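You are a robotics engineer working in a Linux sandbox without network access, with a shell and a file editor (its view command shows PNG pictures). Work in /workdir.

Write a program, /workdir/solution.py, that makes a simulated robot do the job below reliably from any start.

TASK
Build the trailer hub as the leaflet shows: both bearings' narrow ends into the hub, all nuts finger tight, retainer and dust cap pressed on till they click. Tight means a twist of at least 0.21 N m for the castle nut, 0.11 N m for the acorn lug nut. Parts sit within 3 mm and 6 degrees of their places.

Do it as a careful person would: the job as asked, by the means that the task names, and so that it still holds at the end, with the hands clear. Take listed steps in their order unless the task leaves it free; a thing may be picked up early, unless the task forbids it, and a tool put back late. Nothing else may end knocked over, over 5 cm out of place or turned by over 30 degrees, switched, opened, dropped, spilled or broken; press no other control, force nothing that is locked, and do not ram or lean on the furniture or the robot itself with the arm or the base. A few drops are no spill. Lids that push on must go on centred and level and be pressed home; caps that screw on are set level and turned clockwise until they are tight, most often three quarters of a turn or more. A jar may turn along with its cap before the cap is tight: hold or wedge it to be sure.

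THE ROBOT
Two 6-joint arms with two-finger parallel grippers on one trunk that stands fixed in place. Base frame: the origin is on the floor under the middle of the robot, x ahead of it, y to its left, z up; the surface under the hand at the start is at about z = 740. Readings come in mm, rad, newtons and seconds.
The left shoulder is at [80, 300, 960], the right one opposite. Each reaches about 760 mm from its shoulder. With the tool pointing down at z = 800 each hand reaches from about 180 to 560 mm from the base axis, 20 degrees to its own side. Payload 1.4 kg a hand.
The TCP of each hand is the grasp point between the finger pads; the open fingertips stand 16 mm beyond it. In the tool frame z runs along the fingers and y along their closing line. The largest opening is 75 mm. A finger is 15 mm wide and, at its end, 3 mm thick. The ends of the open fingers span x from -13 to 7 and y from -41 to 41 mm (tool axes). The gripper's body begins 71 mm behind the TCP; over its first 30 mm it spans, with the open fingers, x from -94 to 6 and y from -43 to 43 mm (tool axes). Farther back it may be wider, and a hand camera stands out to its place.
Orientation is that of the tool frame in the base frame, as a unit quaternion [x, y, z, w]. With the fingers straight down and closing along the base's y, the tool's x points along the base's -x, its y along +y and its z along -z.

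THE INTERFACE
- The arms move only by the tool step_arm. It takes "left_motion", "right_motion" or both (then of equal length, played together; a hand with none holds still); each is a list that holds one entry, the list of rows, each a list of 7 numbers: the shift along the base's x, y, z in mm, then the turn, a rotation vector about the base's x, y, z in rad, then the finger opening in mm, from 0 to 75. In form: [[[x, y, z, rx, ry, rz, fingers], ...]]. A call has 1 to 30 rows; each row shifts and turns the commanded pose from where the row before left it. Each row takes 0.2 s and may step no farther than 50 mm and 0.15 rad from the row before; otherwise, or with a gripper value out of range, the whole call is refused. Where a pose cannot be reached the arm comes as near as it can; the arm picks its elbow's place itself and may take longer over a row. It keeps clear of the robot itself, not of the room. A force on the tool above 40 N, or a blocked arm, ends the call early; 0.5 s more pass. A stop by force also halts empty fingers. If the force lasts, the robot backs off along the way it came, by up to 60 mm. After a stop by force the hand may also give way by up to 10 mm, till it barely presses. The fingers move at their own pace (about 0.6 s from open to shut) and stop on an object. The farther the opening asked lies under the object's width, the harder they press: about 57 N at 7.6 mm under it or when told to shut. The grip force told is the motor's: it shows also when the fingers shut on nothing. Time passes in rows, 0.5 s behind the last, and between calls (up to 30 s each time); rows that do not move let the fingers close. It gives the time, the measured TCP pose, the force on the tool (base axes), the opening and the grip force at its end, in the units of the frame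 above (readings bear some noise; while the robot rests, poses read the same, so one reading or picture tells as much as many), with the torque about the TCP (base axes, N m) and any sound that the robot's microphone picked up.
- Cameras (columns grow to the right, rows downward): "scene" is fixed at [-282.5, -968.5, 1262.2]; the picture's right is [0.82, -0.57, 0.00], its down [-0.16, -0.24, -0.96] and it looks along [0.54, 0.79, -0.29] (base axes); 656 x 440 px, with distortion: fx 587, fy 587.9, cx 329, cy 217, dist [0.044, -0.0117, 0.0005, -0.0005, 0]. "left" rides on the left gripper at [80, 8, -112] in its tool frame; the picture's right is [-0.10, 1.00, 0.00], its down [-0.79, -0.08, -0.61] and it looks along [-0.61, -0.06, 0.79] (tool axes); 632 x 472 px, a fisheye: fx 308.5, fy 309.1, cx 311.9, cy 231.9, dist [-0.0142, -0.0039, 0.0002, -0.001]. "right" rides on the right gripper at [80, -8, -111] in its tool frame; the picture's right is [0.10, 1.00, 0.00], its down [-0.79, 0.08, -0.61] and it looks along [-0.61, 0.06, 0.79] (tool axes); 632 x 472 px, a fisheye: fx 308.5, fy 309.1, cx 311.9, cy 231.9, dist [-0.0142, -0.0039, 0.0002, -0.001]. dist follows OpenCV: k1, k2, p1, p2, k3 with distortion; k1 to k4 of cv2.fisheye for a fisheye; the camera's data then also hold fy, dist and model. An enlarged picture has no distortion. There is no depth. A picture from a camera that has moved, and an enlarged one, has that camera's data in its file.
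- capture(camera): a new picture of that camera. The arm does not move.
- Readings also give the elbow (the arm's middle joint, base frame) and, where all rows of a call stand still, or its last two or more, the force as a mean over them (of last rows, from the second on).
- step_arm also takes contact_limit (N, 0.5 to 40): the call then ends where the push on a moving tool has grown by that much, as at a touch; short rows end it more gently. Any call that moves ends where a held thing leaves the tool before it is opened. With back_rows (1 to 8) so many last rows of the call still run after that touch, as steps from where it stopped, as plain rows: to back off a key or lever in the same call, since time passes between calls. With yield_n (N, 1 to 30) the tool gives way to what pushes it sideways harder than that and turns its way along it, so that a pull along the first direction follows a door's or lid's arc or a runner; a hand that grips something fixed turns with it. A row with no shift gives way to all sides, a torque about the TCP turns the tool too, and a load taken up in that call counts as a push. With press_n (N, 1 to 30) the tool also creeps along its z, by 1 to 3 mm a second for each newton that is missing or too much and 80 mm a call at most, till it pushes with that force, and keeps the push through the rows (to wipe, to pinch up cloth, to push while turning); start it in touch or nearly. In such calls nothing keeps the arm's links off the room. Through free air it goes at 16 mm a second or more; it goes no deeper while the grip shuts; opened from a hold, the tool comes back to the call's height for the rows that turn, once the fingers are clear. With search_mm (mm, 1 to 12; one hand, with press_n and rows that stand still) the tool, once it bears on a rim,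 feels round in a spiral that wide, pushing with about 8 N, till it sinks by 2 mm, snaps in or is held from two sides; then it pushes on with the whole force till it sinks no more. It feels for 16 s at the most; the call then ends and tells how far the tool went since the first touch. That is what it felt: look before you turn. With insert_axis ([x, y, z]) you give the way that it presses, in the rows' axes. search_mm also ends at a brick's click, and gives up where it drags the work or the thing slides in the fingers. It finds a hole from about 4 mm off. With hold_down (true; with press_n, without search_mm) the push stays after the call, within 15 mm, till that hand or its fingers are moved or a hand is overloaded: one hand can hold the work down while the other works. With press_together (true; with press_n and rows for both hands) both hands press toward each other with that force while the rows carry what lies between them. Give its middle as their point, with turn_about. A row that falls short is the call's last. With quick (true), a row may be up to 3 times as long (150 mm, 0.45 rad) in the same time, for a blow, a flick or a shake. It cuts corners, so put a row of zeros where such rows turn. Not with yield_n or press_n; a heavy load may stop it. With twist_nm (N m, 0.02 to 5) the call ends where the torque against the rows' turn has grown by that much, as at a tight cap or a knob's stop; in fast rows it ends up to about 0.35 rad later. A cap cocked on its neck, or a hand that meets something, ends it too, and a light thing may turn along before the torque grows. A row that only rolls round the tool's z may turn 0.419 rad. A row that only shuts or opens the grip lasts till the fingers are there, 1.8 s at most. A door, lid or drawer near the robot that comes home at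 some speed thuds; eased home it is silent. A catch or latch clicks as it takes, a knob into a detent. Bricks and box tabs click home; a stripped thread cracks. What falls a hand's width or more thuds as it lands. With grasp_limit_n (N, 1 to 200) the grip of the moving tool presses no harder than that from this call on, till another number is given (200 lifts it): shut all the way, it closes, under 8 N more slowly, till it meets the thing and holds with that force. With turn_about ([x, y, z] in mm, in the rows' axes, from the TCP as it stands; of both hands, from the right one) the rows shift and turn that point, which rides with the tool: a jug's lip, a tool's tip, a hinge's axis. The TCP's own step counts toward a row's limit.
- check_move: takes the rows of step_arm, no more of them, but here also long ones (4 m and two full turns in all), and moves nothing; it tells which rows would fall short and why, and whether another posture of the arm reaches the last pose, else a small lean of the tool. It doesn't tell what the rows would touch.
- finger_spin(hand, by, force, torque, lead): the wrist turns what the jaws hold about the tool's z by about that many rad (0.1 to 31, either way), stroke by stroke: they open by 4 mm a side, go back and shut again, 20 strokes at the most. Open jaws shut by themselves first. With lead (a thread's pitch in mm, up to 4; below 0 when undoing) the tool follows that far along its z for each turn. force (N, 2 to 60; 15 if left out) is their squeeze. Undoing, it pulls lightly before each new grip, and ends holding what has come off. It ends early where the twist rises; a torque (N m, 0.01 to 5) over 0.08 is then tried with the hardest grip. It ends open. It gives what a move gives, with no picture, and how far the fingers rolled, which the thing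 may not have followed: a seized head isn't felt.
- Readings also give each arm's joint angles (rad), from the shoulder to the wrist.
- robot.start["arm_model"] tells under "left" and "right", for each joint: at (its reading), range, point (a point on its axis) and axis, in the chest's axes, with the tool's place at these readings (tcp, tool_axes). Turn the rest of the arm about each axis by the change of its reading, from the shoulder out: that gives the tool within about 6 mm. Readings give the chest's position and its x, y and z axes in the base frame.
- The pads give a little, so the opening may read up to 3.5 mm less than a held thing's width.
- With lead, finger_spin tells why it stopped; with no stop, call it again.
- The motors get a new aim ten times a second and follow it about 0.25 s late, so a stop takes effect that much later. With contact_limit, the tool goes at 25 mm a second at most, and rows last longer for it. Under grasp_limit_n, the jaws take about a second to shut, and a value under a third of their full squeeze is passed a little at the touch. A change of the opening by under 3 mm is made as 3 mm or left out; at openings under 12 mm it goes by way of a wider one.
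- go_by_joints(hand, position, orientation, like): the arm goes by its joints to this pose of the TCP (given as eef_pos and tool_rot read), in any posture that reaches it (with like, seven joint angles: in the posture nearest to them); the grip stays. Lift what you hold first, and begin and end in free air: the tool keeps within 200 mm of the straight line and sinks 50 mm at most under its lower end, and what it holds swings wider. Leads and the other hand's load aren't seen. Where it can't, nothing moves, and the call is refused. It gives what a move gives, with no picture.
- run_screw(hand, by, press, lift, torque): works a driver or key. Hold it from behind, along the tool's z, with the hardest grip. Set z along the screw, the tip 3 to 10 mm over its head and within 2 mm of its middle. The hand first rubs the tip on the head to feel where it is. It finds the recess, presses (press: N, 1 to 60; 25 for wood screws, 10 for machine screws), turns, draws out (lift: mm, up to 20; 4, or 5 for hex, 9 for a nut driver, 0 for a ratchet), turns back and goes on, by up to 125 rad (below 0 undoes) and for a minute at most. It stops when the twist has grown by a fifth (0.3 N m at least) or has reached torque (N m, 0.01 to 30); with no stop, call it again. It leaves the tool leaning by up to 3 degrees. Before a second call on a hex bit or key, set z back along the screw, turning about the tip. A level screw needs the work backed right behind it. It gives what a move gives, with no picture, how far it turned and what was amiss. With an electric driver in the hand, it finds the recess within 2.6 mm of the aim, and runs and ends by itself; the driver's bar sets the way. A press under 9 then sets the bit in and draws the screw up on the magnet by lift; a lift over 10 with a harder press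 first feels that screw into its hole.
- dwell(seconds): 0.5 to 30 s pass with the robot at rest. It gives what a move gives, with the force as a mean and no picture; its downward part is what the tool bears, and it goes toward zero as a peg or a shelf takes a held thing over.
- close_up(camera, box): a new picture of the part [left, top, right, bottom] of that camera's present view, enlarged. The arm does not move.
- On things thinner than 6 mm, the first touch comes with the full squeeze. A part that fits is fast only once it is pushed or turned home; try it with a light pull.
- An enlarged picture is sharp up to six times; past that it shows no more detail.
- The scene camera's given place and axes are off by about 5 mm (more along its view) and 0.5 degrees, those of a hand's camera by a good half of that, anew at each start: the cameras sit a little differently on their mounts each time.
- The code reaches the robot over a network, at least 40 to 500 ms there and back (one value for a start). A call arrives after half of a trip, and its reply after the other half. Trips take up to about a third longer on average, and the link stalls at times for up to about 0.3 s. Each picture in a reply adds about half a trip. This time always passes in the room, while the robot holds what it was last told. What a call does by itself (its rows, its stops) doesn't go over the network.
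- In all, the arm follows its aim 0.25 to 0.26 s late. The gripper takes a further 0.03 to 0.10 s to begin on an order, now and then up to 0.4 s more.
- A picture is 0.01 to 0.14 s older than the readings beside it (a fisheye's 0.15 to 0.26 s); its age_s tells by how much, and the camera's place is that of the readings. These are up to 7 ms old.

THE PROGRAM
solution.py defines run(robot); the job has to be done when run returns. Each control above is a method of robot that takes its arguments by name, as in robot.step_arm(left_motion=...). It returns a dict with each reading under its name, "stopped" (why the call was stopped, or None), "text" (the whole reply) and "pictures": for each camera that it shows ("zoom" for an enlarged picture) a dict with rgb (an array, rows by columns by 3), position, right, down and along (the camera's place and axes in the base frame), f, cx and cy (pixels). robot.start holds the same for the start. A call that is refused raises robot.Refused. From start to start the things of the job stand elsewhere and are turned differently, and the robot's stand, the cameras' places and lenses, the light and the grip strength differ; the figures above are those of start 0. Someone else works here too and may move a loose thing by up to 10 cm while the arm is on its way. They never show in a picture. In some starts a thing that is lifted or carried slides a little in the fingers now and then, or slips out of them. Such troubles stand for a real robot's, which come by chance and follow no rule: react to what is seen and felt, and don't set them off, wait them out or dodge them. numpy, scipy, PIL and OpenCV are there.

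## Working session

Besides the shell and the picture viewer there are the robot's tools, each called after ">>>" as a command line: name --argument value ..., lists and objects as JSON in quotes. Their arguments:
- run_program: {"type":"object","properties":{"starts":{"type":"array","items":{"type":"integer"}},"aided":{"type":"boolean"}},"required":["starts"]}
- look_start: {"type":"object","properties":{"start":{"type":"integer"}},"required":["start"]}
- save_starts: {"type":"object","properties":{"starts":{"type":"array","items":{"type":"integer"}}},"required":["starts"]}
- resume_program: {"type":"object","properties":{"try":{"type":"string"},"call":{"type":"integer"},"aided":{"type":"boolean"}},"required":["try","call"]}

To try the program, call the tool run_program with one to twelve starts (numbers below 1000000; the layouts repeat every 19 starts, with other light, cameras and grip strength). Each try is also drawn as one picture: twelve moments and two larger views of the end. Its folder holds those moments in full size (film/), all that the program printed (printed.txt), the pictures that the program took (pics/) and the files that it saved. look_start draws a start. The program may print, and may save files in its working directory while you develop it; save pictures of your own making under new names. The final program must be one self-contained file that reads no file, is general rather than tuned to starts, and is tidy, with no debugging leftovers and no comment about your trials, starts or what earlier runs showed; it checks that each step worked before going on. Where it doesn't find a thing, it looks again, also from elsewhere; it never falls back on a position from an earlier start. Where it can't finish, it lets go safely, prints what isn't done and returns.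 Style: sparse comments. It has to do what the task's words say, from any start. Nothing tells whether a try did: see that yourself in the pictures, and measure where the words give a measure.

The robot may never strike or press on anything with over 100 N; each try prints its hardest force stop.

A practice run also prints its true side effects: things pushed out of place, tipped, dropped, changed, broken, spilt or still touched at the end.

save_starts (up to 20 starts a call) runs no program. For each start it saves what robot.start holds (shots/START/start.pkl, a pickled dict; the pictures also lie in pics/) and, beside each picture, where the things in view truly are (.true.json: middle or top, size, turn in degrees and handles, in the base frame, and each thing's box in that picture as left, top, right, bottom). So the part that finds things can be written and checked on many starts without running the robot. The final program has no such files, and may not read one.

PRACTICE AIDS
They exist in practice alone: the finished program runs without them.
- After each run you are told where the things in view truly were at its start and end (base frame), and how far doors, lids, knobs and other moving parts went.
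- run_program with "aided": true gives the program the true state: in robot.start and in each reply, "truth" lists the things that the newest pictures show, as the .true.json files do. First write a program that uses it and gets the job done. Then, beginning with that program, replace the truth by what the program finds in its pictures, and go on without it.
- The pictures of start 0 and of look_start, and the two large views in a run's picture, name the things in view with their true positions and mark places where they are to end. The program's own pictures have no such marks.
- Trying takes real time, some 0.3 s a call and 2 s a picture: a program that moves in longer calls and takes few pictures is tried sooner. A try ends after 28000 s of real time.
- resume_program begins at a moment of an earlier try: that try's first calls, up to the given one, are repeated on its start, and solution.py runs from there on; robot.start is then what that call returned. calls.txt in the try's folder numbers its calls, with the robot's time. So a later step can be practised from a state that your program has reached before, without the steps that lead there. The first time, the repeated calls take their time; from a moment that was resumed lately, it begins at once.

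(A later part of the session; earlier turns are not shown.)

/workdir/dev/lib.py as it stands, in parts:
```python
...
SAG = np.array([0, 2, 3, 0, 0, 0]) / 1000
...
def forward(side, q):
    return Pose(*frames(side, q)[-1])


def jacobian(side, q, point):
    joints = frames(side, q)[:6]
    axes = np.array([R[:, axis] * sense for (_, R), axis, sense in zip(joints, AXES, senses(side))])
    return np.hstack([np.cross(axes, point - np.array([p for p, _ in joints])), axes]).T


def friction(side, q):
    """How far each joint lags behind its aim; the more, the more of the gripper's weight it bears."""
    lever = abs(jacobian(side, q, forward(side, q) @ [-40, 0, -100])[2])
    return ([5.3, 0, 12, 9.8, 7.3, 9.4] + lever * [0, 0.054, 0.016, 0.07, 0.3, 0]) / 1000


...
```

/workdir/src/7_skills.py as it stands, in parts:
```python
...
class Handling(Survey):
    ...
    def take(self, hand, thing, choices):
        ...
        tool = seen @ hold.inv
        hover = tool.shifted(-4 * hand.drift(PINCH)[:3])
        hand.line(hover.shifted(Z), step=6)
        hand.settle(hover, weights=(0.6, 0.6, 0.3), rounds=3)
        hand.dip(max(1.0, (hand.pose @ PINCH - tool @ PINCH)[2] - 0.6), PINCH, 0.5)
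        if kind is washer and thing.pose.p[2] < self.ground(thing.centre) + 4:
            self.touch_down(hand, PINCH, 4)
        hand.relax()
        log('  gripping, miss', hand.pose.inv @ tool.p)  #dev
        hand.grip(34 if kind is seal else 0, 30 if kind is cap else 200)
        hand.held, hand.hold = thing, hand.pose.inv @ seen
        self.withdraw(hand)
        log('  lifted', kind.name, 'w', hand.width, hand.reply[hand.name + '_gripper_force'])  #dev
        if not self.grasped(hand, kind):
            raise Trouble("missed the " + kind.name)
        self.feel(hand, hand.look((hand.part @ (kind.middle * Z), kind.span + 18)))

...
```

```bash
cd /workdir; cat dev/devtools.py dev/aid.py st.sh m.sh raw.sh dev/mv2.py /tmp/ed.py build.py; nproc; free -g; df -h /workdir | tail -1
```

```text
import numpy as np, cv2, os, pickle, time
np.set_printoptions(precision=2, suppress=True, linewidth=220)
class D: n=0; on=True; clock=lambda: 0; sink=None; raw=0; keep=True
def fmt(a): return '%.2f'%a if isinstance(a,(float,np.floating)) else a
def log(*a):
    if D.on:
        with open('log.txt','a') as f: print('%6.1f'%D.clock(),*map(fmt,a),file=f)
def overlay(patch,items,label='',size=340):
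    import lib
    scale=size/patch.rgb.shape[0]
    im=cv2.resize(patch.rgb[:,:,::-1].copy(),(size,size),interpolation=cv2.INTER_CUBIC if scale>1 else cv2.INTER_AREA)
    im=(255*(im/255.)**0.75).astype(np.uint8)
    for it in items:
        shape,pose=it[:2]; others=it[2] if len(it)>2 else ()
        P,T=lib.outline_of(shape,pose,patch.pose.p,others)
        if not len(P): continue
        uv,n,_=patch.project(pose@P,T@pose.R.T)
        for (u,v),(a,b) in zip((uv+.5)*scale-.5,n):
            cv2.line(im,(int((u-b)*16),int((v+a)*16)),(int((u+b)*16),int((v-a)*16)),(0,0,255),1,cv2.LINE_AA,4)
    cv2.putText(im,label,(3,14),0,0.45,(0,255,255),1)
    return im
def trace(name,patch,items,score=0):
    if not D.on and D.sink is None: return
    D.n+=1
    im=overlay(patch,items,'%d %s %.2f t%.0f'%(D.n,name,score,D.clock()))
    if D.sink is not None: D.sink.append(im)
    else:
        os.makedirs('tr',exist_ok=True); cv2.imwrite('tr/%03d_%s.jpg'%(D.n,name.replace(' ','')),im)
def keep(obj):
    if D.on and D.keep:
        os.makedirs('raw',exist_ok=True); D.raw+=1; pickle.dump(obj,open('raw/%03d.pkl'%D.raw,'wb'))
def sheet(ims,cols,f='/tmp/m.png',size=None):
    if size: ims=[cv2.resize(i,(size,int(size*i.shape[0]/i.shape[1])),interpolation=cv2.INTER_AREA) for i in ims]
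    h=max(i.shape[0] for i in ims); w=max(i.shape[1] for i in ims)
    M=np.zeros(((len(ims)+cols-1)//cols*h,cols*w,3),np.uint8)
    for k,i in enumerate(ims): M[k//cols*h:k//cols*h+i.shape[0],k%cols*w:k%cols*w+i.shape[1]]=i
    cv2.imwrite(f,M)
def moved(h,before,aims):
    if D.on:
        with open('moves.pkl','ab') as f: pickle.dump(dict(side=h.side,t=h.reply['time_s'],before=before,aim0=h.aim,aims=np.array(aims),read=h.read,held=h.held and h.held.kind.name,adrift=h.adrift,force=h.force,torque=np.array(h.reply[h.name+'_ft_torque']),text=h.reply['text']),f)
def truth_of(hand):
    return getattr(hand,'truth',None) or []
def tell(hand,*names,above=0):
    T=[t for t in hand.reply.get('truth') or [] if any(n in t['name'] for n in names) and t['centre'][2]>above]
    if T: log('     truth',*['%s %s y%d t%d;'%(t['name'][-8:],t['centre'],t['yaw'],t['tilt']) for t in T])
def compare(hand,step,target):
    key={'inner bearing':'bearing','outer bearing':'bearing','hub':'wheel hub'}.get(step.kind.name,step.kind.name)
    c=hand.part@np.array([0,0,step.kind.middle]); T=[t for t in truth_of(hand) if key in t['name']]
    if not T: return
    t=min(T,key=lambda t:np.linalg.norm(np.array(t['centre'])-c)); H=[(t['centre'],t['yaw']) for t in truth_of(hand) if 'wheel hub' in t['name']]
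    log('     cmp',step.kind.name,'rel',c-target.p,'true',t['centre'],'tilt',t['tilt'],'hub',H,'toolx',hand.pose.R[:,0])
from lib import *
import lib
STANDS=[(445,97),(505,150),(400,250),(445,150),(500,300),(490,310),(480,275),(510,215),(455,285),(535,145),(430,280),(450,140),(500,210),(440,100),(435,150),(455,100),(500,150),(490,220),(440,260)]
import pickle,os,re
def layout(): return int(re.search(r'start(\d+)',os.getcwd()).group(1))%19
def kind_of(t):
    n=t['name']
    if 'bearing' in n: return outer if t['tilt']>120 else inner
    return {'hub grease seal':seal,'alloy wheel hub':hub,'spindle washer':washer,'castle nut':castle,'nut retainer':retainer,'hub dust cap':cap,'acorn lug nut':lug}.get(n)
def from_truth(B,T):
    for t in T:
        k=kind_of(t)
        if k is None: continue
        R=about(2,t['yaw']*DEGREE)
        B.things.append(Thing(k,Pose(np.array(t['centre'])-R@[0,0,k.middle],R)))
def tell(reply,*names):
    for t in reply.get('truth') or []:
        if any(n in t['name'] for n in names): log('   truth',t['name'],t['centre'],'yaw',t['yaw'],'tilt',t['tilt'],t['foot_top_z'])
def state(B):
    return dict(hands=[dict(offsets=h.offsets,mount=(h.mount.p,h.mount.R),given=(h.given.p,h.given.R),aim=h.aim,adrift=h.adrift,opening=h.opening,held=B.things.index(h.held) if h.held else None,hold=(h.hold.p,h.hold.R) if h.hold else None,lens=h.lens) for h in B.hands],
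      things=[(t.kind.name,t.pose.p,t.pose.R) for t in B.things],mounted=[(t.kind.name,t.pose.p,t.pose.R) for t in B.mounted],stand=(B.stand.pose.p,B.stand.pose.R),
      sightings=[(h.name,r,s.p,s.R,t.kind.name) for h,r,t,s in B.sightings],started=B.started and (B.started.kind.name,B.started.pose.p,B.started.pose.R),clicked=[s.clicked for s in STEPS],mat=B.mat,fixtures=B.fixtures,v=1,unknown=B.unknown,board=B.board and (B.board.pose.p,B.board.pose.R))
class Counter:
    def __init__(s,robot): s.r=robot; s.n=0; s.start=robot.start; s.Refused=robot.Refused
    def __getattr__(s,k):
        def f(**kw): s.n+=1; return getattr(s.r,k)(**kw)
        return f
def save(B,name):
    pickle.dump(state(B),open(name+'.state','wb')); log('SAVED',name,'after call',B.left.robot.n)
def restore(robot,f,cls):
    S=pickle.load(open(f,'rb')); K={k.name:k for k in vars(lib).values() if isinstance(k,Kind)}
    robot.start['pictures']=dict(left=S['hands'][0]['lens'],right=S['hands'][1]['lens'])
    B=cls(robot); B.unknown=S.get('unknown',[])
    B.things=[Thing(K[n],Pose(p,R)) for n,p,R in S['things']]; B.mounted=[Thing(K[n],Pose(p,R)) for n,p,R in S['mounted']]; B.stand=Thing(stand,Pose(*S['stand']))
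    B.mat=S.get('mat') if S.get('mat') is not None else GRID[...,0]>225; B.fixtures=S['fixtures'] if S.get('v') else B.fixtures
    for h,s in zip(B.hands,S['hands']):
        h.offsets,_,h.mount,h.aim,h.adrift,h.opening=s['offsets'],s.get('load',0),Pose(*s['mount']),s['aim'],s['adrift'] or s['held'] is None,s['opening']
        h.given=Pose(*s['given'])
        if not S.get('v'): h.mount=h.mount.shifted(X)
        h.held=None if s['held'] is None else B.things[s['held']]; h.hold=Pose(*s['hold']) if s['hold'] else None
    if S.get('started'): B.started=Thing(K[S['started'][0]],Pose(*S['started'][1:]))
    for s,c in zip(STEPS,S.get('clicked',[])): s.clicked=c
    B.hub=next((t for t in B.mounted if t.kind is hub),None)
    B.board=Thing(board,Pose(*S['board'])) if S.get('board') else None
    B.sightings=[(getattr(B,n),r,B.board if k==['board'] else B.stand,Pose(p,R)) for n,r,p,R,*k in S['sightings']]
    return B
def find(B,kind): return [t for t in B.things if t.kind is kind][0]
def txt(h): return [l.replace('left_ft_','') for l in h.reply['text'].split('\n') if not re.match('time_s|left_[egj]|left_tool|left_mean|right_|chest|left joints|truth',l)]
def yaw(R): return math.atan2(R[1,0],R[0,0])
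#!/bin/bash
# st.sh run t0 t1 : compact stroke listing
python3 - "$@" <<'P'
import sys,re,glob
r=glob.glob('/workdir/runs/'+sys.argv[1]+'*')[0]; t0,t1=map(float,sys.argv[2:4]); out=[]; last=''; n=0
for l in open(r+'/log.txt'):
    w=l.split()
    try: t=float(w[0])
    except: continue
    if not t0<=t<=t1: continue
    if w[1]=='regrip': last=' '.join('%.0f'%float(x) for x in re.findall(r'-?\d+\.?\d*',l[8:])); n+=1
    elif w[1]=='stroke':
        v=re.findall(r'-?\d+\.?\d*',l[8:]); out.append('%.0f r%d(%s) %4.0f%s w%.1f d(%s) tz%s'%(t,n,last,float(v[0]),'*' if 'True' in l else ' ',float(v[1]),' '.join('%.0f'%float(x) for x in v[2:5]),v[-1])); n=0
    elif w[1]=='truth' and out: out[-1]+=' | '+' '.join('z%s y%s t%s'%m for m in re.findall(r'(\d+)\.0\] y(-?\d+) t(\d+)',l))
    elif w[1] in('TROUBLE','STEP','wrench','inspect'): out.append(' '.join(w)[:110])
print('\n'.join(out))
P
#!/bin/bash
# m.sh run cols size [first last]
python3 - "$@" <<'P'
import sys,glob,cv2; sys.path.insert(0,'/workdir/dev')
from devtools import sheet
r=glob.glob('/workdir/runs/'+sys.argv[1]+'*')[0]; fs=sorted(glob.glob(r+'/tr/*.jpg'))
if len(sys.argv)>5: fs=[f for f in fs if int(sys.argv[4])<=int(f.split('/')[-1][:3])<=int(sys.argv[5])]
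elif len(sys.argv)>4: fs=[f for f in fs if any(k in f.split('/')[-1] for k in sys.argv[4].split(','))]
sheet([cv2.imread(f) for f in fs],int(sys.argv[2]),size=int(sys.argv[3]))
P
#!/bin/bash
# raw.sh run cols size n n n
python3 - "$@" <<'P'
import sys,glob,cv2,pickle,numpy as np; sys.path.insert(0,'/workdir/dev')
from devtools import sheet
r=glob.glob('/workdir/runs/'+sys.argv[1]+'*')[0]; fs=sorted(glob.glob(r+'/raw/*.pkl'))
if len(sys.argv)>4: fs=[fs[int(k)-(int(k)>0)] for k in sys.argv[4:]]
ims=[]
for f in fs:
    d=pickle.load(open(f,'rb')); im=(255*(d['data']['rgb'][:,:,::-1]/255.)**.75).astype(np.uint8).copy(); cv2.putText(im,'%s t%.0f'%(f[-7:-4],d['t']),(5,25),0,0.8,(0,255,255),2); ims.append(im)
sheet(ims,int(sys.argv[2]),size=int(sys.argv[3]))
P
import sys,glob,pickle; sys.path.insert(0,'/workdir/dev')
from lib import *
r=glob.glob('/workdir/runs/'+sys.argv[1]+'*')[0]; t0,t1=map(float,sys.argv[2:4]); f=open(r+'/moves.pkl','rb')
while True:
    try: m=pickle.load(f)
    except EOFError: break
    if t0<=m['t']<=t1:
        s=m['side']; print('%.1f'%m['t'],'n',len(m['aims']),'at',forward(s,m['read']).p.round(1),'aim',(forward(s,m['aims'][-1]).p-forward(s,m['read']).p).round(1),'dq',((m['aims'][-1]-m['read'])*1e3).round(),'fr',(friction(s,m['read'])*1e3).round(),'F',m['force'].round(1))
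def sub(f,a,b,n=1):
    f='/workdir/'+f; s=open(f).read(); assert s.count(a)>=1,(f,a); open(f,'w').write(s.replace(a,b) if n==0 else s.replace(a,b,n))
def cut(f,a,b,new):
    f='/workdir/'+f; s=open(f).read(); i=s.index(a); j=s.index(b,i+1) if b else len(s); open(f,'w').write(s[:i]+new+s[j:])
import sys,glob,re
src=''.join(open(f).read() for f in sorted(glob.glob('/workdir/src/*.py')))
open('/workdir/dev/lib.py','w').write(src)
if len(sys.argv)>1 and sys.argv[1]=='final':
    out=''.join(l for l in src.splitlines(True) if not l.rstrip().endswith('#dev'))
    open('/workdir/solution.py','w').write(out.rstrip()+'\n')
elif len(sys.argv)>1:
    import shutil,time,os
    d='/workdir/dev/snap/%d'%time.time(); os.makedirs(d,exist_ok=True); open(d+'/lib.py','w').write(src)
    open('/workdir/solution.py','w').write("import sys; sys.path[:0]=['%s','/workdir/dev']\nfrom lib import *\nfrom devtools import *\n"%d+open(sys.argv[1]).read())
2
               total        used        free      shared  buff/cache   available
Mem:               3           0           3           0           0           3
Swap:              0           0           0
/dev/vda        252G  8.4G   73G  11% /
```

```bash
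cd /workdir; ./st.sh 049_start27 600 3200 | head -130
```

```text
610 r0()  179  w28.2 d(-2 -5 -1) tz0.05 | z886 y81 t0
624 r1(2 1 2 1)  180  w28.2 d(-1 -6 -1) tz0.04 | z885 y-99 t0
638 r1(3 1 1 1)  180  w28.2 d(-1 -5 -1) tz0.03 | z884 y80 t0
655 r3(4 1 1 0)  180  w28.2 d(-1 -5 -1) tz0.05 | z884 y-100 t0
672 r2(3 1 1 -0)  181  w28.2 d(-1 -5 -0) tz0.07 | z883 y81 t0
686 r2(3 0 -0 -0)  150* w28.2 d(-1 -4 -1) tz-0.06 | z882 y-69 t0
696 r1(2 -0 1 -1)   37  w27.8 d(-1 -3 2) tz0.03 | z882 y-103 t0
706 r1(0 2 -0 -3)  174  w0.0 d(4 -23 -1) tz-0.01 | z882 y166 t0
716 r2(2 -1 1 -1)    0* w28.0 d(-0 -0 2) tz0.05 | z882 y166 t0
726 r1(-1 2 0 -1)   32  w28.0 d(-1 1 -0) tz1.25 | z882 y138 t0
733 r2(1 2 1 -0)   17  w31.0 d(-2 1 2) tz0.37 | z882 y138 t0
740 r2(1 0 1 -0)    3* w34.5 d(-1 1 -0) tz-0.01 | z882 y138 t0
749 r1(-1 4 -2 3)   34  w0.0 d(12 13 1) tz0.02 | z882 y135 t0
759 r4(2 1 -2 0)    2* w28.5 d(-3 0 0) tz-0.05 | z882 y135 t0
768 r1(1 0 -1 1)   37  w0.0 d(17 12 3) tz0.0 | z882 y132 t0
777 r3(3 1 1 -0)   28  w32.5 d(-2 -3 2) tz0.28 | z882 y132 t0
784 r2(2 1 1 0)    4* w34.5 d(-2 1 0) tz0.15 | z882 y132 t0
792 r1(1 1 1 4)   29  w0.0 d(15 11 4) tz0.0 | z882 y131 t0
798 r2(2 2 1 1)    6* w35.2 d(-2 0 -0) tz0.08 | z882 y131 t0
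808 r1(1 2 0 4)   36  w0.0 d(17 12 2) tz0.0 | z882 y128 t0
817 r3(2 2 -0 0)   12* w30.0 d(-0 3 0) tz-0.02 | z882 y128 t0
830 r3(4 -0 -0 -2)   33  w31.2 d(4 2 1) tz0.7 | z882 y123 t0
845 r4(4 1 2 -1)   34  w32.0 d(-3 -3 1) tz0.64 | z882 y120 t0
851 r2(3 0 1 -1)   -1  w29.2 d(-2 -1 1) tz-0.05 | z882 y120 t0
857 r1(1 1 0 -3)   80  w11.0 d(21 -6 1) tz0.01 | z882 y120 t0
868 r2(1 0 -2 -1)   38  w0.0 d(16 8 2) tz0.03 | z882 y118 t0
876 r2(-0 0 1 -0)   23  w31.2 d(3 2 1) tz0.29 | z882 y118 t0
883 r2(3 2 1 0)    2* w34.5 d(-3 0 -0) tz0.06 | z882 y118 t0
892 r1(1 4 -2 2)   35  w0.0 d(17 11 2) tz-0.02 | z882 y116 t0
901 r2(1 -3 1 -1)   77  w14.0 d(16 -8 1) tz-0.04 | z882 y116 t0
908 r2(1 2 1 -0)    1* w27.8 d(-2 -0 1) tz0.1 | z882 y115 t0
917 r1(1 1 -0 0)   37  w0.0 d(18 9 2) tz-0.02 | z882 y114 t0
924 r2(2 -1 1 -1)   -0  w28.2 d(-1 -0 1) tz-0.12 | z882 y114 t0
931 r1(1 1 -0 -1)   85  w0.0 d(21 -9 0) tz0.0 | z882 y114 t0
939 r2(2 -2 1 -0)    1* w27.8 d(0 -1 2) tz0.06 | z882 y113 t0
945 r1(-0 -1 -1 -0)    4* w28.0 d(-0 -0 -1) tz0.02 | z882 y112 t0
948.4 inspect castle nut height 136.01 seat 135 [ -0.34 -0.16 136.1 ] tilt 1.83 0.62
948.4 STEP 6 retainer
993.8 inspect retainer height 140.78 seat 138.30 [ 0.93 0.76 140.3 ] tilt 1.07 0.75
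1008.8 inspect retainer height 139.61 seat 138.30 [ 0.37 0.3 139.43] tilt 1.67 0.70
1008.8 STEP 7 dust cap
1056.4 inspect dust cap height 130.45 seat 128.50 [ 0.93 -0.08 129.81] tilt 0.14 0.72
1070.8 inspect dust cap height 128.97 seat 128.50 [ 1.02 -0.16 128.23] tilt 0.20 0.74
1070.8 STEP 8 lug nut
1177.1 inspect lug nut height 116.11 seat 109.60 [ 0.49 -0.12 116.12] tilt 0.52 0.45
1177.1 wrench 20 29.10 90.00 190.00
1191 r2(1 2 -2 1)  171  w18.5 d(0 0 -0) tz0.01 | z881 y113 t0 z885 y-153 t0 z873 y31 t0
1203 r1(-1 2 0 0)  180  w18.5 d(-1 4 -1) tz0.07 | z881 y113 t0 z885 y-153 t0 z872 y-149 t0
1215 r1(1 1 0 5)  180  w18.5 d(-2 3 -0) tz0.04 | z881 y113 t0 z885 y-153 t0 z872 y31 t0
1229 r2(4 2 0 1)  182  w18.5 d(-0 3 -1) tz0.01 | z881 y113 t0 z885 y-153 t0 z871 y-149 t0
1244 r2(1 3 2 -6)  185  w18.5 d(-0 2 -1) tz0.08 | z881 y113 t0 z885 y-153 t0 z870 y31 t0
1255 r1(0 0 1 -4)  180  w18.5 d(-3 3 -0) tz0.03 | z881 y113 t0 z885 y-153 t0 z870 y-149 t0
1262 r1(-1 3 2 1)   12* w18.5 d(-4 3 0) tz-0.03 | z881 y113 t0 z885 y-153 t0 z870 y-161 t0
1272 r2(2 2 1 -1)   37  w18.2 d(-1 1 -0) tz0.06 | z881 y113 t0 z885 y-153 t0 z870 y168 t0
1282 r2(3 1 1 -2)  134  w18.5 d(-0 0 0) tz0.01 | z881 y113 t0 z885 y-153 t0 z869 y35 t0
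1296 r2(2 1 0 -1)  176  w18.5 d(0 3 0) tz0.09 | z881 y113 t0 z885 y-153 t0 z868 y-144 t0
1310 r2(-0 2 -1 -6)  182  w18.5 d(-1 4 0) tz0.06 | z881 y113 t0 z885 y-153 t0 z868 y35 t0
1316.2 TROUBLE lug nut 0 cannot find the lug nut ['fit', 'screw', 'regrip', 'see']
1328.4 inspect lug nut height 112.72 seat 109.60 [ -0.57 0.56 113.4 ] tilt 0.49 0.57
1331.3 inspect lug nut height 112.02 seat 109.60 [ 0.62 -0.25 111.68] tilt 0.62 0.60
1331.3 wrench 20 29.10 90.00 190.00
1342 r3(1 -0 -1 -0)  125  w18.5 d(-2 0 -0) tz0.02 | z881 y113 t0 z885 y-153 t0 z867 y-89 t0
1353.9 TROUBLE lug nut 1 cannot get a grip on the lug nut ['fit', 'screw', 'regrip']
1358.6 inspect lug nut height 110.08 seat 109.60 [ 0.04 -1.24 110.2 ] tilt 3.34 0.53
1358.6 wrench 20 29.10 90.00 190.00
1369 r6(1 1 1 1)  178  w18.5 d(-2 5 -1) tz0.04 | z881 y113 t0 z885 y-153 t0 z867 y91 t0
1387 r3(-0 2 -0 -4)  176  w18.5 d(-0 1 -0) tz-0.01 | z881 y113 t0 z885 y-153 t0 z866 y-89 t0
1396 r1(-2 3 2 2)   76* w19.0 d(1 6 0) tz0.03 | z881 y113 t0 z885 y-153 t0 z866 y-158 t0
1406 r1(1 1 -1 6)   37  w20.2 d(-1 3 0) tz0.2 | z881 y113 t0 z885 y-153 t0 z866 y-159 t0
1416 r2(-1 0 -1 -2)   66  w0.0 d(15 9 4) tz0.02 | z881 y113 t0 z885 y-153 t0 z866 y-159 t0
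1424 r1(1 3 0 1)  106  w0.0 d(16 -5 4) tz0.01 | z881 y113 t0 z885 y-153 t0 z866 y-159 t0
1432 r2(2 2 2 9)    0* w19.8 d(-3 0 -0) tz0.02 | z881 y113 t0 z885 y-153 t0 z866 y-159 t0
1441 r1(3 -0 1 10)   40  w19.5 d(2 1 0) tz0.03 | z881 y113 t0 z885 y-153 t0 z866 y-159 t0
1453 r2(-0 0 3 7)  163  w19.8 d(-2 0 0) tz0.01 | z881 y113 t0 z885 y-153 t0 z866 y-159 t0
1460 r1(0 3 -1 1)   26* w19.5 d(0 7 1) tz0.05 | z881 y113 t0 z885 y-153 t0 z866 y-159 t0
1472 r2(3 3 -0 -3)   35  w20.8 d(-2 3 -1) tz0.39 | z881 y113 t0 z885 y-153 t0 z866 y-160 t0
1478 r2(2 1 -0 -3)   -1* w19.0 d(-2 1 2) tz-0.14 | z881 y113 t0 z885 y-153 t0 z866 y-160 t0
1484 r1(-0 0 -0 -1)    5* w18.2 d(-2 1 -0) tz0.08 | z881 y113 t0 z885 y-153 t0 z866 y-160 t0
1489 r1(-0 1 -1 1)    2* w18.5 d(-3 2 1) tz0.09 | z881 y113 t0 z885 y-153 t0 z866 y-160 t0
1491.7 inspect lug nut height 109.51 seat 109.60 [ -0.79 -2.85 110.9 ] tilt 3.13 0.53
1491.7 STEP 9 lug nut
1572.5 inspect lug nut height 119.35 seat 109.60 [ 0.37 -0.18 119.45] tilt 0.44 0.49
1572.5 wrench 20 29.10 80.00 190.00
1587 r2(1 -2 0 -1)  140  w18.5 d(-3 1 -0) tz0.04 | z881 y113 t0 z885 y-153 t0 z873 y21 t0 z866 y-160 t0
1601 r2(1 2 -0 -0)  182  w18.5 d(1 2 -0) tz0.07 | z881 y113 t0 z885 y-153 t0 z872 y-159 t0 z866 y-160 t0
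1613 r1(-1 3 0 2)  180  w18.5 d(2 1 0) tz0.03 | z881 y113 t0 z885 y-153 t0 z872 y21 t0 z866 y-160 t0
1626 r2(-0 -1 -1 0)  182  w18.5 d(-1 2 -0) tz0.03 | z881 y113 t0 z885 y-153 t0 z871 y-159 t0 z866 y-160 t0
1638 r1(-2 3 1 3)  180  w18.2 d(1 2 0) tz0.03 | z881 y113 t0 z885 y-153 t0 z870 y22 t0 z866 y-160 t0
1650 r1(-2 3 -0 4)  180  w18.2 d(2 1 0) tz0.08 | z881 y113 t0 z885 y-153 t0 z870 y-158 t0 z866 y-160 t0
1662 r1(-2 2 -1 5)  180  w18.2 d(1 0 1) tz0.05 | z881 y113 t0 z885 y-153 t0 z869 y23 t0 z866 y-160 t0
1675 r2(-1 -1 2 0)  183  w18.5 d(-0 2 -0) tz0.01 | z881 y113 t0 z885 y-153 t0 z869 y-159 t0 z866 y-160 t0
1686 r1(-1 2 1 2)  180  w18.5 d(1 1 -1) tz0.06 | z881 y113 t0 z885 y-153 t0 z868 y21 t0 z866 y-160 t0
1699 r2(-1 -1 -1 0)   98* w18.5 d(1 1 -0) tz0.01 | z881 y113 t0 z885 y-153 t0 z868 y-75 t0 z866 y-160 t0
1709 r1(-1 1 -1 -0)   37  w18.0 d(0 3 1) tz0.03 | z881 y113 t0 z885 y-153 t0 z867 y-111 t0 z866 y-160 t0
1718 r1(-2 2 -0 -2)  166  w18.5 d(2 5 1) tz0.0 | z881 y113 t0 z885 y-153 t0 z867 y84 t0 z866 y-160 t0
1727.1 TROUBLE lug nut 0 cannot get a grip on the lug nut ['fit', 'screw', 'regrip']
1731.6 inspect lug nut height 111.99 seat 109.60 [ -0.05 0.19 112.06] tilt 0.81 0.59
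1731.6 wrench 20 29.10 80.00 190.00
1750 r8(0 2 -1 -0)  184  w18.5 d(3 3 -1) tz0.04 | z881 y113 t0 z885 y-153 t0 z866 y-99 t0 z866 y-160 t0
1763 r2(1 3 -1 -0)  178  w20.0 d(1 -3 -1) tz0.34 | z881 y113 t0 z885 y-153 t0 z866 y160 t0 z866 y-160 t0
1777 r2(4 2 1 -1)   38  w20.5 d(2 2 0) tz0.29 | z881 y113 t0 z885 y-153 t0 z866 y160 t0 z866 y-160 t0
1789 r2(2 1 1 -0)  138  w20.2 d(-2 -7 0) tz0.4 | z881 y113 t0 z885 y-153 t0 z866 y159 t0 z866 y-160 t0
1803 r2(2 -0 1 -1)   39  w20.5 d(2 1 0) tz0.24 | z881 y113 t0 z885 y-153 t0 z866 y159 t0 z866 y-161 t0
1814 r2(1 1 1 -1)  123  w0.0 d(3 -19 3) tz0.0 | z881 y113 t0 z885 y-153 t0 z866 y159 t0 z866 y-161 t0
1823 r2(-3 2 0 -1)   64  w0.0 d(15 -2 4) tz0.0 | z881 y113 t0 z885 y-153 t0 z866 y159 t0 z866 y-161 t0
1828 r1(-0 0 1 3)    7* w19.8 d(0 1 0) tz-0.04 | z881 y113 t0 z885 y-153 t0 z866 y159 t0 z866 y-161 t0
1837 r1(-1 -0 0 7)   36  w20.2 d(2 1 0) tz0.18 | z881 y113 t0 z885 y-153 t0 z866 y158 t0 z866 y-161 t0
1849 r2(1 -0 1 -3)  133  w0.0 d(0 -21 3) tz-0.02 | z881 y113 t0 z885 y-153 t0 z866 y158 t0 z866 y-161 t0
1856 r1(-3 -2 1 9)   54  w0.0 d(13 -4 5) tz-0.01 | z881 y113 t0 z885 y-153 t0 z866 y158 t0 z866 y-161 t0
1865 r1(0 1 -0 3)  115  w0.0 d(4 -17 3) tz0.03 | z881 y113 t0 z885 y-153 t0 z866 y158 t0 z866 y-162 t0
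1875 r1(-1 -0 0 -3)  122  w0.0 d(2 -17 2) tz-0.03 | z881 y113 t0 z885 y-153 t0 z866 y158 t0 z866 y-162 t0
1882 r1(-2 1 1 -2)   52  w0.0 d(15 -3 4) tz0.0 | z881 y113 t0 z885 y-153 t0 z866 y158 t0 z866 y-162 t0
1888 r1(-2 2 -1 -9)   18* w19.0 d(1 4 1) tz0.03 | z881 y113 t0 z885 y-153 t0 z866 y158 t0 z866 y-162 t0
1897 r1(1 -0 -1 4)   34  w20.5 d(-1 2 -0) tz0.28 | z881 y113 t0 z885 y-153 t0 z866 y158 t0 z866 y-162 t0
1911 r3(4 -0 2 -4)  131  w19.2 d(-1 -6 1) tz0.41 | z881 y113 t0 z885 y-153 t0 z866 y158 t0 z866 y-162 t0
1921 r1(-0 -2 1 4)  122  w0.8 d(0 -16 3) tz-0.01 | z881 y113 t0 z885 y-153 t0 z866 y157 t0 z866 y-162 t0
1928 r1(-2 -0 0 5)   57  w0.0 d(14 -3 4) tz0.02 | z881 y113 t0 z885 y-153 t0 z866 y157 t0 z866 y-162 t0
1934 r1(-1 1 -0 2)   11* w19.8 d(2 3 0) tz0.08 | z881 y113 t0 z885 y-153 t0 z866 y157 t0 z866 y-162 t0
1947 r2(3 1 1 -3)   35  w20.8 d(0 1 -0) tz0.37 | z881 y113 t0 z885 y-153 t0 z866 y157 t0 z866 y-163 t0
1954 r2(2 0 1 -3)   -1* w19.0 d(-2 1 -0) tz-0.13 | z881 y113 t0 z885 y-153 t0 z866 y157 t0 z866 y-163 t0
1962 r1(2 0 1 -3)   38  w20.8 d(1 0 -0) tz0.33 | z881 y113 t0 z885 y-153 t0 z866 y157 t0 z866 y-163 t0
1974 r2(3 3 0 -1)  127  w0.0 d(4 -21 4) tz-0.03 | z881 y113 t0 z885 y-153 t0 z866 y157 t0 z866 y-163 t0
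1982 r1(-3 -1 0 5)   46  w0.0 d(13 -4 3) tz0.02 | z881 y113 t0 z885 y-153 t0 z866 y157 t0 z866 y-163 t0
1987 r1(-1 2 -0 -8)   15* w18.8 d(2 5 1) tz-0.04 | z881 y113 t0 z885 y-153 t0 z866 y157 t0 z866 y-163 t0
1996 r1(2 1 -0 4)   36  w20.5 d(0 3 0) tz0.21 | z881 y113 t0 z885 y-153 t0 z866 y156 t0 z866 y-164 t0
2002 r2(3 2 2 -3)   -1* w18.8 d(-3 1 -0) tz-0.13 | z881 y113 t0 z885 y-153 t0 z866 y156 t0 z866 y-164 t0
2013 r1(2 2 1 -3)   38  w20.5 d(-1 1 -1) tz0.32 | z881 y113 t0 z885 y-153 t0 z866 y156 t0 z866 y-164 t0
2024 r2(0 2 1 -0)  134  w20.0 d(-0 -4 -0) tz0.42 | z881 y113 t0 z885 y-153 t0 z866 y156 t0 z866 y-164 t0
2038 r2(3 2 1 -1)   38  w20.5 d(1 2 -0) tz0.27 | z881 y113 t0 z885 y-153 t0 z866 y155 t0 z866 y-164 t0
2052 r4(1 2 -0 0)  116  w0.0 d(5 -20 4) tz-0.01 | z881 y113 t0 z885 y-153 t0 z866 y155 t0 z866 y-165 t0
```

```bash
cd /workdir; for s in 27 32 38 40 42 43 48 49; do echo == $s; grep -E "STEP|TROUBLE" runs/049_start$s/log.txt | cut -c1-150 | awk '{ if ($2=="STEP") printf "%s:%s ", $4, $1; else {print ""; print "   " $0} }'; echo; done
```

```text
== 27
grease:226.1 inner:302.5 hub:355.1 outer:400.4 
    418.4 TROUBLE outer bearing 0 held badly ['fit', 'bring_on']
washer:478.7 castle:529.3 retainer:948.4 dust:1008.8 lug:1070.8 
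   1316.2 TROUBLE lug nut 0 cannot find the lug nut ['fit', 'screw', 'regrip', 'see']

   1353.9 TROUBLE lug nut 1 cannot get a grip on the lug nut ['fit', 'screw', 'regrip']
lug:1491.7 
   1727.1 TROUBLE lug nut 0 cannot get a grip on the lug nut ['fit', 'screw', 'regrip']

   2067.1 TROUBLE lug nut 1 cannot get a grip on the lug nut ['fit', 'screw', 'regrip']

   2203.1 TROUBLE lug nut 2 cannot get a grip on the lug nut ['fit', 'screw', 'regrip']

   2641.2 TROUBLE lug nut 3 the arm fell short ['fit', 'screw', 'regrip', 'follow', 'send']

   2690.7 TROUBLE lug nut 4 the arm fell short ['fit', 'screw', 'regrip', 'follow', 'send']

       import traceback; log('TROUBLE', step.kind.name, self.setbacks, trouble, [f.name for f in traceback.extract_tb(again.__traceback__)][1:]); self.ch

== 32
grease:217.4 inner:315.2 
    321.1 TROUBLE inner bearing 0 cannot find the inner bearing ['fit', 'fetch', 'take', 'see']

    384.4 TROUBLE inner bearing 1 the inner bearing sits askew ['fit', 'judge']

    432.7 TROUBLE inner bearing 2 the inner bearing sits askew ['fit', 'judge']
hub:497.2 outer:605.1 washer:667.3 castle:789.0 
    977.9 TROUBLE castle nut 0 the arm fell short ['fit', 'screw', 'regrip', 'follow', 'send']

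   1355.9 TROUBLE castle nut 1 the arm fell short ['fit', 'screw', 'regrip', 'follow', 'send']
retainer:1577.2 dust:1693.5 lug:1768.1 
   1934.5 TROUBLE lug nut 0 cannot get a grip on the lug nut ['fit', 'screw', 'regrip']

   1961.2 TROUBLE lug nut 1 cannot get a grip on the lug nut ['fit', 'screw', 'regrip']
lug:2228.5 
   2622.9 TROUBLE lug nut 0 the lug nut does not come tight ['fit', 'screw']

       import traceback; log('TROUBLE', step.kind.name, self.setbacks, trouble, [f.name for f in traceback.extract_tb(again.__traceback__)][1:]); self.ch

== 38
grease:183.1 inner:307.5 hub:364.5 outer:495.2 
    512.4 TROUBLE outer bearing 0 held badly ['fit', 'bring_on']

    582.9 TROUBLE outer bearing 1 cannot make out the hub ['fit', 'inspect', 'sight']

    586.3 TROUBLE outer bearing 2 cannot make out the hub ['fit', 'inspect', 'sight']

    586.3 TROUBLE outer bearing 3 cannot make out the hub ['fit', 'inspect', 'sight']

    586.3 TROUBLE outer bearing 4 cannot make out the hub ['fit', 'inspect', 'sight']

    586.3 TROUBLE outer bearing 5 cannot make out the hub ['fit', 'inspect', 'sight']

    586.3 TROUBLE outer bearing 6 cannot make out the hub ['fit', 'inspect', 'sight']

    586.3 TROUBLE outer bearing 7 cannot make out the hub ['fit', 'inspect', 'sight']

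       import traceback; log('TROUBLE', step.kind.name, self.setbacks, trouble, [f.name for f in traceback.extract_tb(again.__traceback__)][1:]); self.ch

== 40
grease:209.1 inner:289.8 hub:344.6 outer:432.1 
    452.0 TROUBLE outer bearing 0 held badly ['fit', 'bring_on']

    485.2 TROUBLE outer bearing 1 held badly ['fit', 'bring_on']

    518.3 TROUBLE outer bearing 2 held badly ['fit', 'bring_on']

    551.3 TROUBLE outer bearing 3 held badly ['fit', 'bring_on']

    583.7 TROUBLE outer bearing 4 held badly ['fit', 'bring_on']
washer:647.0 castle:695.0 
    738.2 TROUBLE castle nut 0 cannot make out the castle nut ['fit', 'bring_on', 'enter', 'feel']
retainer:1234.3 dust:1349.2 
   1424.1 TROUBLE dust cap 0 the dust cap is not home ['fit']

   1447.2 TROUBLE dust cap 1 the dust cap is not home ['fit']

       import traceback; log('TROUBLE', step.kind.name, self.setbacks, trouble, [f.name for f in traceback.extract_tb(again.__traceback__)][1:]); self.ch

== 42
grease:202.3 inner:274.5 
    280.0 TROUBLE inner bearing 0 cannot find the inner bearing ['fit', 'fetch', 'take', 'see']

    322.1 TROUBLE inner bearing 1 cannot get at the inner bearing ['fit', 'fetch', 'shift']

    329.2 TROUBLE inner bearing 2 cannot get at the inner bearing ['fit', 'fetch', 'shift']

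    334.8 TROUBLE inner bearing 3 cannot get at the inner bearing ['fit', 'fetch', 'shift']

    340.1 TROUBLE inner bearing 4 cannot get at the inner bearing ['fit', 'fetch', 'shift']

    345.6 TROUBLE inner bearing 5 cannot get at the inner bearing ['fit', 'fetch', 'shift']

    345.6 TROUBLE inner bearing 6 cannot get at the inner bearing ['fit', 'fetch', 'shift']

    345.6 TROUBLE inner bearing 7 cannot get at the inner bearing ['fit', 'fetch', 'shift']

       import traceback; log('TROUBLE', step.kind.name, self.setbacks, trouble, [f.name for f in traceback.extract_tb(again.__traceback__)][1:]); self.ch

== 43
grease:221.0 inner:311.6 hub:370.1 outer:479.3 
    499.9 TROUBLE outer bearing 0 held badly ['fit', 'bring_on']
washer:579.1 castle:629.1 
   1224.9 TROUBLE castle nut 0 cannot get a grip on the castle nut ['fit', 'screw', 'regrip']

   1277.8 TROUBLE castle nut 1 cannot get a grip on the castle nut ['fit', 'screw', 'regrip']

   1345.4 TROUBLE castle nut 2 cannot get a grip on the castle nut ['fit', 'screw', 'regrip']

   1492.5 TROUBLE castle nut 3 cannot get a grip on the castle nut ['fit', 'screw', 'regrip']
retainer:1831.9 dust:1913.0 lug:1993.7 
   2503.0 TROUBLE lug nut 0 cannot get a grip on the lug nut ['fit', 'screw', 'regrip']

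   3114.6 TROUBLE lug nut 1 cannot get a grip on the lug nut ['fit', 'screw', 'regrip']

   3144.6 TROUBLE lug nut 2 cannot get a grip on the lug nut ['fit', 'screw', 'regrip']

       import traceback; log('TROUBLE', step.kind.name, self.setbacks, trouble, [f.name for f in traceback.extract_tb(again.__traceback__)][1:]); self.ch

== 48
grease:217.7 inner:300.5 hub:353.4 outer:410.3 washer:459.9 
    539.7 TROUBLE washer 0 the washer sits askew ['fit', 'judge']

    557.8 TROUBLE washer 1 missed the washer ['fit', 'fetch', 'take']

    562.5 TROUBLE washer 2 the washer sits askew ['fit', 'judge']

    581.9 TROUBLE washer 3 missed the washer ['fit', 'fetch', 'take']

    683.5 TROUBLE washer 4 cannot find the washer ['fit', 'fetch', 'take', 'see']

    765.8 TROUBLE washer 5 cannot find the washer ['fit', 'fetch', 'take', 'see']

    847.8 TROUBLE washer 6 cannot find the washer ['fit', 'fetch', 'take', 'see']

    931.3 TROUBLE washer 7 cannot find the washer ['fit', 'fetch', 'take', 'see']

       import traceback; log('TROUBLE', step.kind.name, self.setbacks, trouble, [f.name for f in traceback.extract_tb(again.__traceback__)][1:]); self.ch

== 49
grease:196.6 
    279.2 TROUBLE grease seal 0 caught on the spindle ['fit', 'bring_on']

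    290.2 TROUBLE grease seal 1 cannot make out the grease seal ['fit', 'bring_on', 'align', 'feel']

    300.9 TROUBLE grease seal 2 the grease seal sits askew ['fit', 'judge']

    320.9 TROUBLE grease seal 3 stopped in row 10 (left hand): the held thing left the tool; the commanded pose is now the measured one ['fit', 'fetch', 
inner:410.1 
    435.9 TROUBLE inner bearing 0 stopped in row 6 (right hand): the held thing left the tool; the commanded pose is now the measured one ['fit', 'fetch'

    466.9 TROUBLE inner bearing 1 stopped in row 3 (left hand): the held thing left the tool; the commanded pose is now the measured one ['fit', 'fetch',

    472.7 TROUBLE inner bearing 2 cannot find the inner bearing ['fit', 'fetch', 'take', 'see']
hub:580.5 outer:662.3 
    679.2 TROUBLE outer bearing 0 held badly ['fit', 'bring_on']

       import traceback; log('TROUBLE', step.kind.name, self.setbacks, trouble, [f.name for f in traceback.extract_tb(again.__traceback__)][1:]); self.ch
```

```bash
cd /workdir; grep -h -B3 -A2 "gripping" runs/049_start*/log.txt | grep -E "gripping|lifted" | paste - - | awk '{$1="";print}' | sed -e 's/gripping, miss//' -e 's/  */ /g' | awk '{print}' | cut -c1-70 | sort -k6 | head -100 | column -c 220
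```

```text
bash: column: command not found
```

```bash
cd /workdir; awk '$1>=432 && $1<=453' runs/049_start40/log.txt | cut -c1-200; python3 dev/mv2.py 049_start40 436 452
```

```text
 432.1   inspect hub height 59.48 seat 57.50 [-0.46 -0.72 59.48] tilt 0.08 0.83
 432.1 SAVED step2 after call 241
 432.1 STEP 3 outer bearing
 432.1   travel left [ 265.33 -111.22  820.64] attempts 2 n 42
 438.5   see outer bearing (array([-1.23, -8.78,  8.84]), 1.5) 0.79
 440.7   see outer bearing (array([-0.49, -0.59,  1.45]), 1.5) 0.76
 442.6    settle [-1.43  1.17 -0.27 -0.04 -0.02 -0.04] [ 0.    0.    6.99  0.   -6.07  0.  ]
 443.8    settle [-1.14  0.83 -0.12 -0.1  -0.1  -0.04] [ 0.    0.    0.    7.3  -5.06  0.  ]
 444.9    settle [ 0.41 -0.6  -0.39 -0.57 -0.67  0.  ] [ 0.    2.79 -0.   -7.68  0.   -4.81]
 448.6   gripping, miss [-0.33 -1.44 -4.35]
 452.0   lifted outer bearing w 40.90 53.10
 452.0   feel outer bearing [-0.28  1.36 -0.52] [ 1.05 -1.02 -0.24] 0.85 w 40.90
 452.0 TROUBLE outer bearing 0 held badly ['fit', 'bring_on']
 452.0 SAVED trouble1 after call 254
438.5 n 23 at [ 264.7 -111.3  814.3] aim [-1.  -3.3 -5.2] dq [  4.  17.  -8.  -9.  -7. -12.] fr [ 5. 24. 16. 12.  7.  9.] F [-0.9  1.9 -0.2]
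440.7 n 4 at [ 263.9 -117.1  788.5] aim [-1.6 -5.9 -2.4] dq [  7.  10.  -7. -15.  -7. -10.] fr [ 5. 25. 16. 12.  8.  9.] F [-1.6  3.7 -0.1]
442.6 n 4 at [ 265.6 -120.1  783.4] aim [ 0.1 -3.1 -5.1] dq [  3.  11.   2. -23.   0.   1.] fr [ 5. 25. 16. 12.  8.  9.] F [-2.2  3.7  0. ]
443.8 n 2 at [ 265.1 -119.6  782.9] aim [-4.6  4.4 -3.5] dq [  0.  -2.  18.   0. -13.   0.] fr [ 5. 25. 16. 12.  8.  9.] F [-0.3  0.  -0.1]
444.9 n 2 at [ 262.7 -117.2  783.8] aim [-2.   0.5 -0.4] dq [  0.  -2.   5.  -1. -10.   0.] fr [ 5. 25. 16. 12.  8.  9.] F [-1.   2.7 -0.6]
446.0 n 2 at [ 263.3 -116.2  778. ] aim [ 0.9 -3.4 -4. ] dq [  2.   7.   5. -26.  -2. -13.] fr [ 5. 25. 16. 12.  8.  9.] F [-2.3  4.   0. ]
447.6 n 4 at [ 263.2 -115.7  773.1] aim [-2.1  4.  -7.5] dq [ 0. 17.  1.  4.  0.  4.] fr [ 5. 25. 16. 12.  8.  9.] F [-1.   2.6  1.6]
448.6 n 1 at [ 264.  -116.9  774.1] aim [-0.1 -0.1  0.7] dq [ 0. -2.  1.  0. -1.  0.] fr [ 5. 25. 16. 12.  8.  9.] F [-2.5  2.2 -0.3]
450.1 n 3 at [ 264.2 -117.4  774.8] aim [-0.4  0.4 -0. ] dq [ 0. -2.  4. -2. -1.  0.] fr [ 5. 25. 16. 12.  8.  9.] F [-0.3  1.  -0.1]
452.0 n 6 at [ 264.7 -117.1  810.8] aim [ 2.3 -6.  21.3] dq [  1. -52.   8.  -7.   0.   2.] fr [ 5. 25. 16. 11.  8.  9.] F [-0.8  0.7 -1.9]
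```

```bash
cd /workdir; cat > dev/t_lag.py <<'E'
import sys,glob,pickle; sys.path.insert(0,'/workdir/dev')
from lib import *
def load(r):
    f=open(r+'/moves.pkl','rb'); M=[]
    while True:
        try: M.append(pickle.load(f))
        except EOFError: break
    return M
def samples(r,side=1):
    S=[]
    for m in load(r):
        if m['side']!=side or m['adrift'] or m['held']=='hub': continue
        A=np.vstack([m['aim0'],m['aims']])
        if len(A)<3 or abs(A[-1]-A[-2]).max()>1e-9: continue
        q=m['read']; fr=friction(side,q); lever=jacobian(side,q,forward(side,q)@[-40,0,-100])[2]
        for j in range(6):
            d=np.diff(A[:,j]); d=d[abs(d)>1e-4]
            if len(d) and abs(q[j]-m['before'][j])>0.004 and np.sign(d[-1])==np.sign(q[j]-m['before'][j]) and (np.sign(d)==np.sign(d[-1])).all():
                S.append((j,np.sign(d[-1]),(A[-1,j]-q[j]+SAG[j])*1e3,fr[j]*1e3,lever[j],abs(q[j]-m['before'][j])*1e3,m['t'],forward(side,q).p[2],len(A),m['held'] is not None))
    return np.array(S)
if __name__=='__main__':
  for r in sorted(glob.glob('/workdir/runs/049*')):
    S=samples(r); out=r[-7:]
    for j in range(6):
        out+=' |J%d'%(j+1)
        for s in (1,-1):
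            x=S[(S[:,0]==j)&(S[:,1]==s)]; e=x[:,2]*s-x[:,3]
            out+=' %5.1f~%3.1f'%(np.median(e),1.48*np.median(abs(e-np.median(e))))
    print(out)
E
python3 dev/t_lag.py; grep -h -E "gripping|lifted" runs/049_start*/log.txt | paste - - | sed -e 's/gripping, miss//' -e 's/  */ /g' | awk '{$1=""; print}' | sed -e 's/\] [0-9.]* lifted/]/' -e 's/ w .*//' | tr '\n' ';' | cut -c1-3500
```

```text
start27 |J1  -1.2~3.6  -0.3~3.8 |J2   0.4~4.4   1.7~4.4 |J3  -3.1~6.3  -2.9~8.7 |J4   0.9~4.9   1.4~6.7 |J5  -0.4~4.4  -0.7~3.5 |J6   1.4~5.4   0.8~5.2
start32 |J1  -4.4~6.1   1.0~2.9 |J2  -2.6~5.6   1.1~5.7 |J3   5.0~6.6  -5.2~9.3 |J4  -6.7~7.7   4.0~5.7 |J5   2.2~2.7  -1.4~2.7 |J6   0.5~3.9   1.6~5.4
start38 |J1  -2.1~2.3  -0.7~2.5 |J2  -1.3~4.1   0.8~5.0 |J3  -0.4~7.0   1.0~6.0 |J4   2.9~6.1   2.0~7.0 |J5   1.9~2.3  -1.5~4.5 |J6  -3.0~4.0  -0.1~3.1
start40 |J1  -1.7~2.9   0.5~2.4 |J2  -5.1~8.5   9.0~10.6 |J3   3.7~8.0 -12.0~12.8 |J4  -5.6~7.7   2.3~7.2 |J5   1.5~2.6   0.8~3.2 |J6  -0.4~3.9   3.5~4.4
start42 |J1   2.2~3.5  -4.5~3.1 |J2  -2.9~4.5   1.3~7.0 |J3   1.0~3.1  -1.2~8.1 |J4   1.5~5.8  -1.9~4.2 |J5   1.5~3.5  -2.4~3.0 |J6   1.5~3.8  -3.6~3.9
start43 |J1   0.3~2.6  -0.5~2.7 |J2  -1.0~5.1   1.3~4.3 |J3   3.9~5.6  -2.9~6.8 |J4  -0.6~6.1   5.4~5.6 |J5   1.2~3.1   1.6~2.8 |J6   1.2~4.5   1.0~3.9
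start48 |J1  -0.5~3.2  -0.1~4.1 |J2   1.3~3.9  -0.2~4.2 |J3   1.9~5.2  -1.8~5.7 |J4  -5.8~5.3   1.8~6.0 |J5   1.3~2.7  -0.0~3.6 |J6   2.0~3.8  -4.1~4.1
start49 |J1  -1.1~4.7   1.2~3.6 |J2   2.3~6.7  -1.2~7.9 |J3  -3.9~7.7  -1.0~10.7 |J4  -0.9~4.7  -0.3~5.5 |J5   2.6~3.5   0.8~5.1 |J6  -0.0~3.7   1.1~3.8
 [2.32 1.74 1.12] grease seal; [ 1.03 -0.32 0.74] inner bearing; [-1.15 -1.88 -0.96] hub; [-1.27 0.3 -2.77] outer bearing; [-1.06 1.17 -1. ] outer bearing; [-1.72 -1. -2.39] washer; [ 1.52 -0.19 1.04] castle nut; [0.88 0.5 1. ] retainer; [ 0.14 -0.86 -1.02] dust cap; [-1.77 -4.35 -1.01] lug nut; [ 0.99 -1.33 0.49] lug nut; [ 1.25 -0.31 0.92] lug nut; [ 2.97 -2.04 1.78] lug nut; [ 1.28 -2.11 4.58] grease seal; [ 2.44 -0.29 1.09] inner bearing; [-0.74 0.81 2.16] inner bearing; [1.87 0.74 2.13] inner bearing; [ 3.01 -0.57 0.44] lug nut; [0.57 3.19 1.22] hub; [ 5.05 1.8 -1.11] outer bearing; [-2.91 1.17 -6.94] washer; [2.94 0.35 4.37] washer; [5.54 0.12 1.91] castle nut; [-1.04 -0.15 -1.08] retainer; [2.54 2.73 3.29] retainer; [ 0.84 -1.08 0.63] dust cap; [ 0.97 -0.75 -0.43] lug nut; [ 1.87 -0.24 0.33] lug nut; [-1.18 2.12 3.88] grease seal; [0.46 1.08 0.32] inner bearing; [-0.17 0.9 -0.13] retainer; [1.92 1.61 2.64] castle nut; [0.25 0.85 0.94] hub; [ 0.08 1.83 -2.77] outer bearing; [ 0.57 1.11 -0.43] outer bearing; [0.41 1.8 1.04] grease seal; [-0.03 -0.02 0.91] inner bearing; [ 1.65 0.2 -1.03] lug nut; [-0.4 1.11 -0.78] hub; [-0.33 -1.44 -4.35] outer bearing; [-3.25 -0.26 -4.53] outer bearing; [-2.46 0.65 -3.85] outer bearing; [ 3.37 -2.45 -3.51] outer bearing; [-0.64 -0.46 -3.41] outer bearing; [-1.22 -1.72 -3.04] outer bearing; [ 5.74 -1.54 -4.12] washer; [0.67 1.15 0.44] castle nut; [ 1.07 -0.52 -1.75] retainer; [-0.24 2.49 -0. ] retainer; [ 0.67 -0.52 0.78] dust cap; [3.52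 0.16 1.85] grease seal; [-1.58 -0.42 0.49] lug nut; [-1.04 -0.89 1.29] grease seal; [-1.98 0.33 2.14] inner bearing; [ 1.06 -0.2 1.69] lug nut; [-1.43 -0.49 -1.71] hub; [-2.49 -2.94 -2.81] outer bearing; [-0.29 -0.96 -1.36] outer bearing; [-2.36 -0.99 -3.2 ] washer; [-1.7 -0.79 2.13] castle nut; [1.47 0.72 3.4 ] retainer; [0.62 0.65 0.41] dust cap; [-0.69 -1.28 -0.94] lug nut; [ 0.38 -0.18 1.49] grease seal; [ 1.66 -1.61 1.28] inner bearing; [-1.3 -0.87 -1.68] hub; [-0.03 0.31 0.7 ] outer bearing; [-3.68 -0.85 -4.18] washer; [-0.96 1.28 1.6 ] washer; [0.81 0.46 1.6 ] washer; [ 2.13 -0.93 0.4 ] grease seal; [-0.03 -0.33 3.03] grease seal; [-2.13 0.57 -1.63] 352.9 gripping, miss [-1.93 0.22 1.3 ]; lifted grease seal; [-0.47 3.91 0.75] 503.4 gripping, miss [ 3.56 -1.86 0.81]; lifted inner bearing; lifted inner bearing; lifted lug nut; lifted hub; lifted outer bearing;
```

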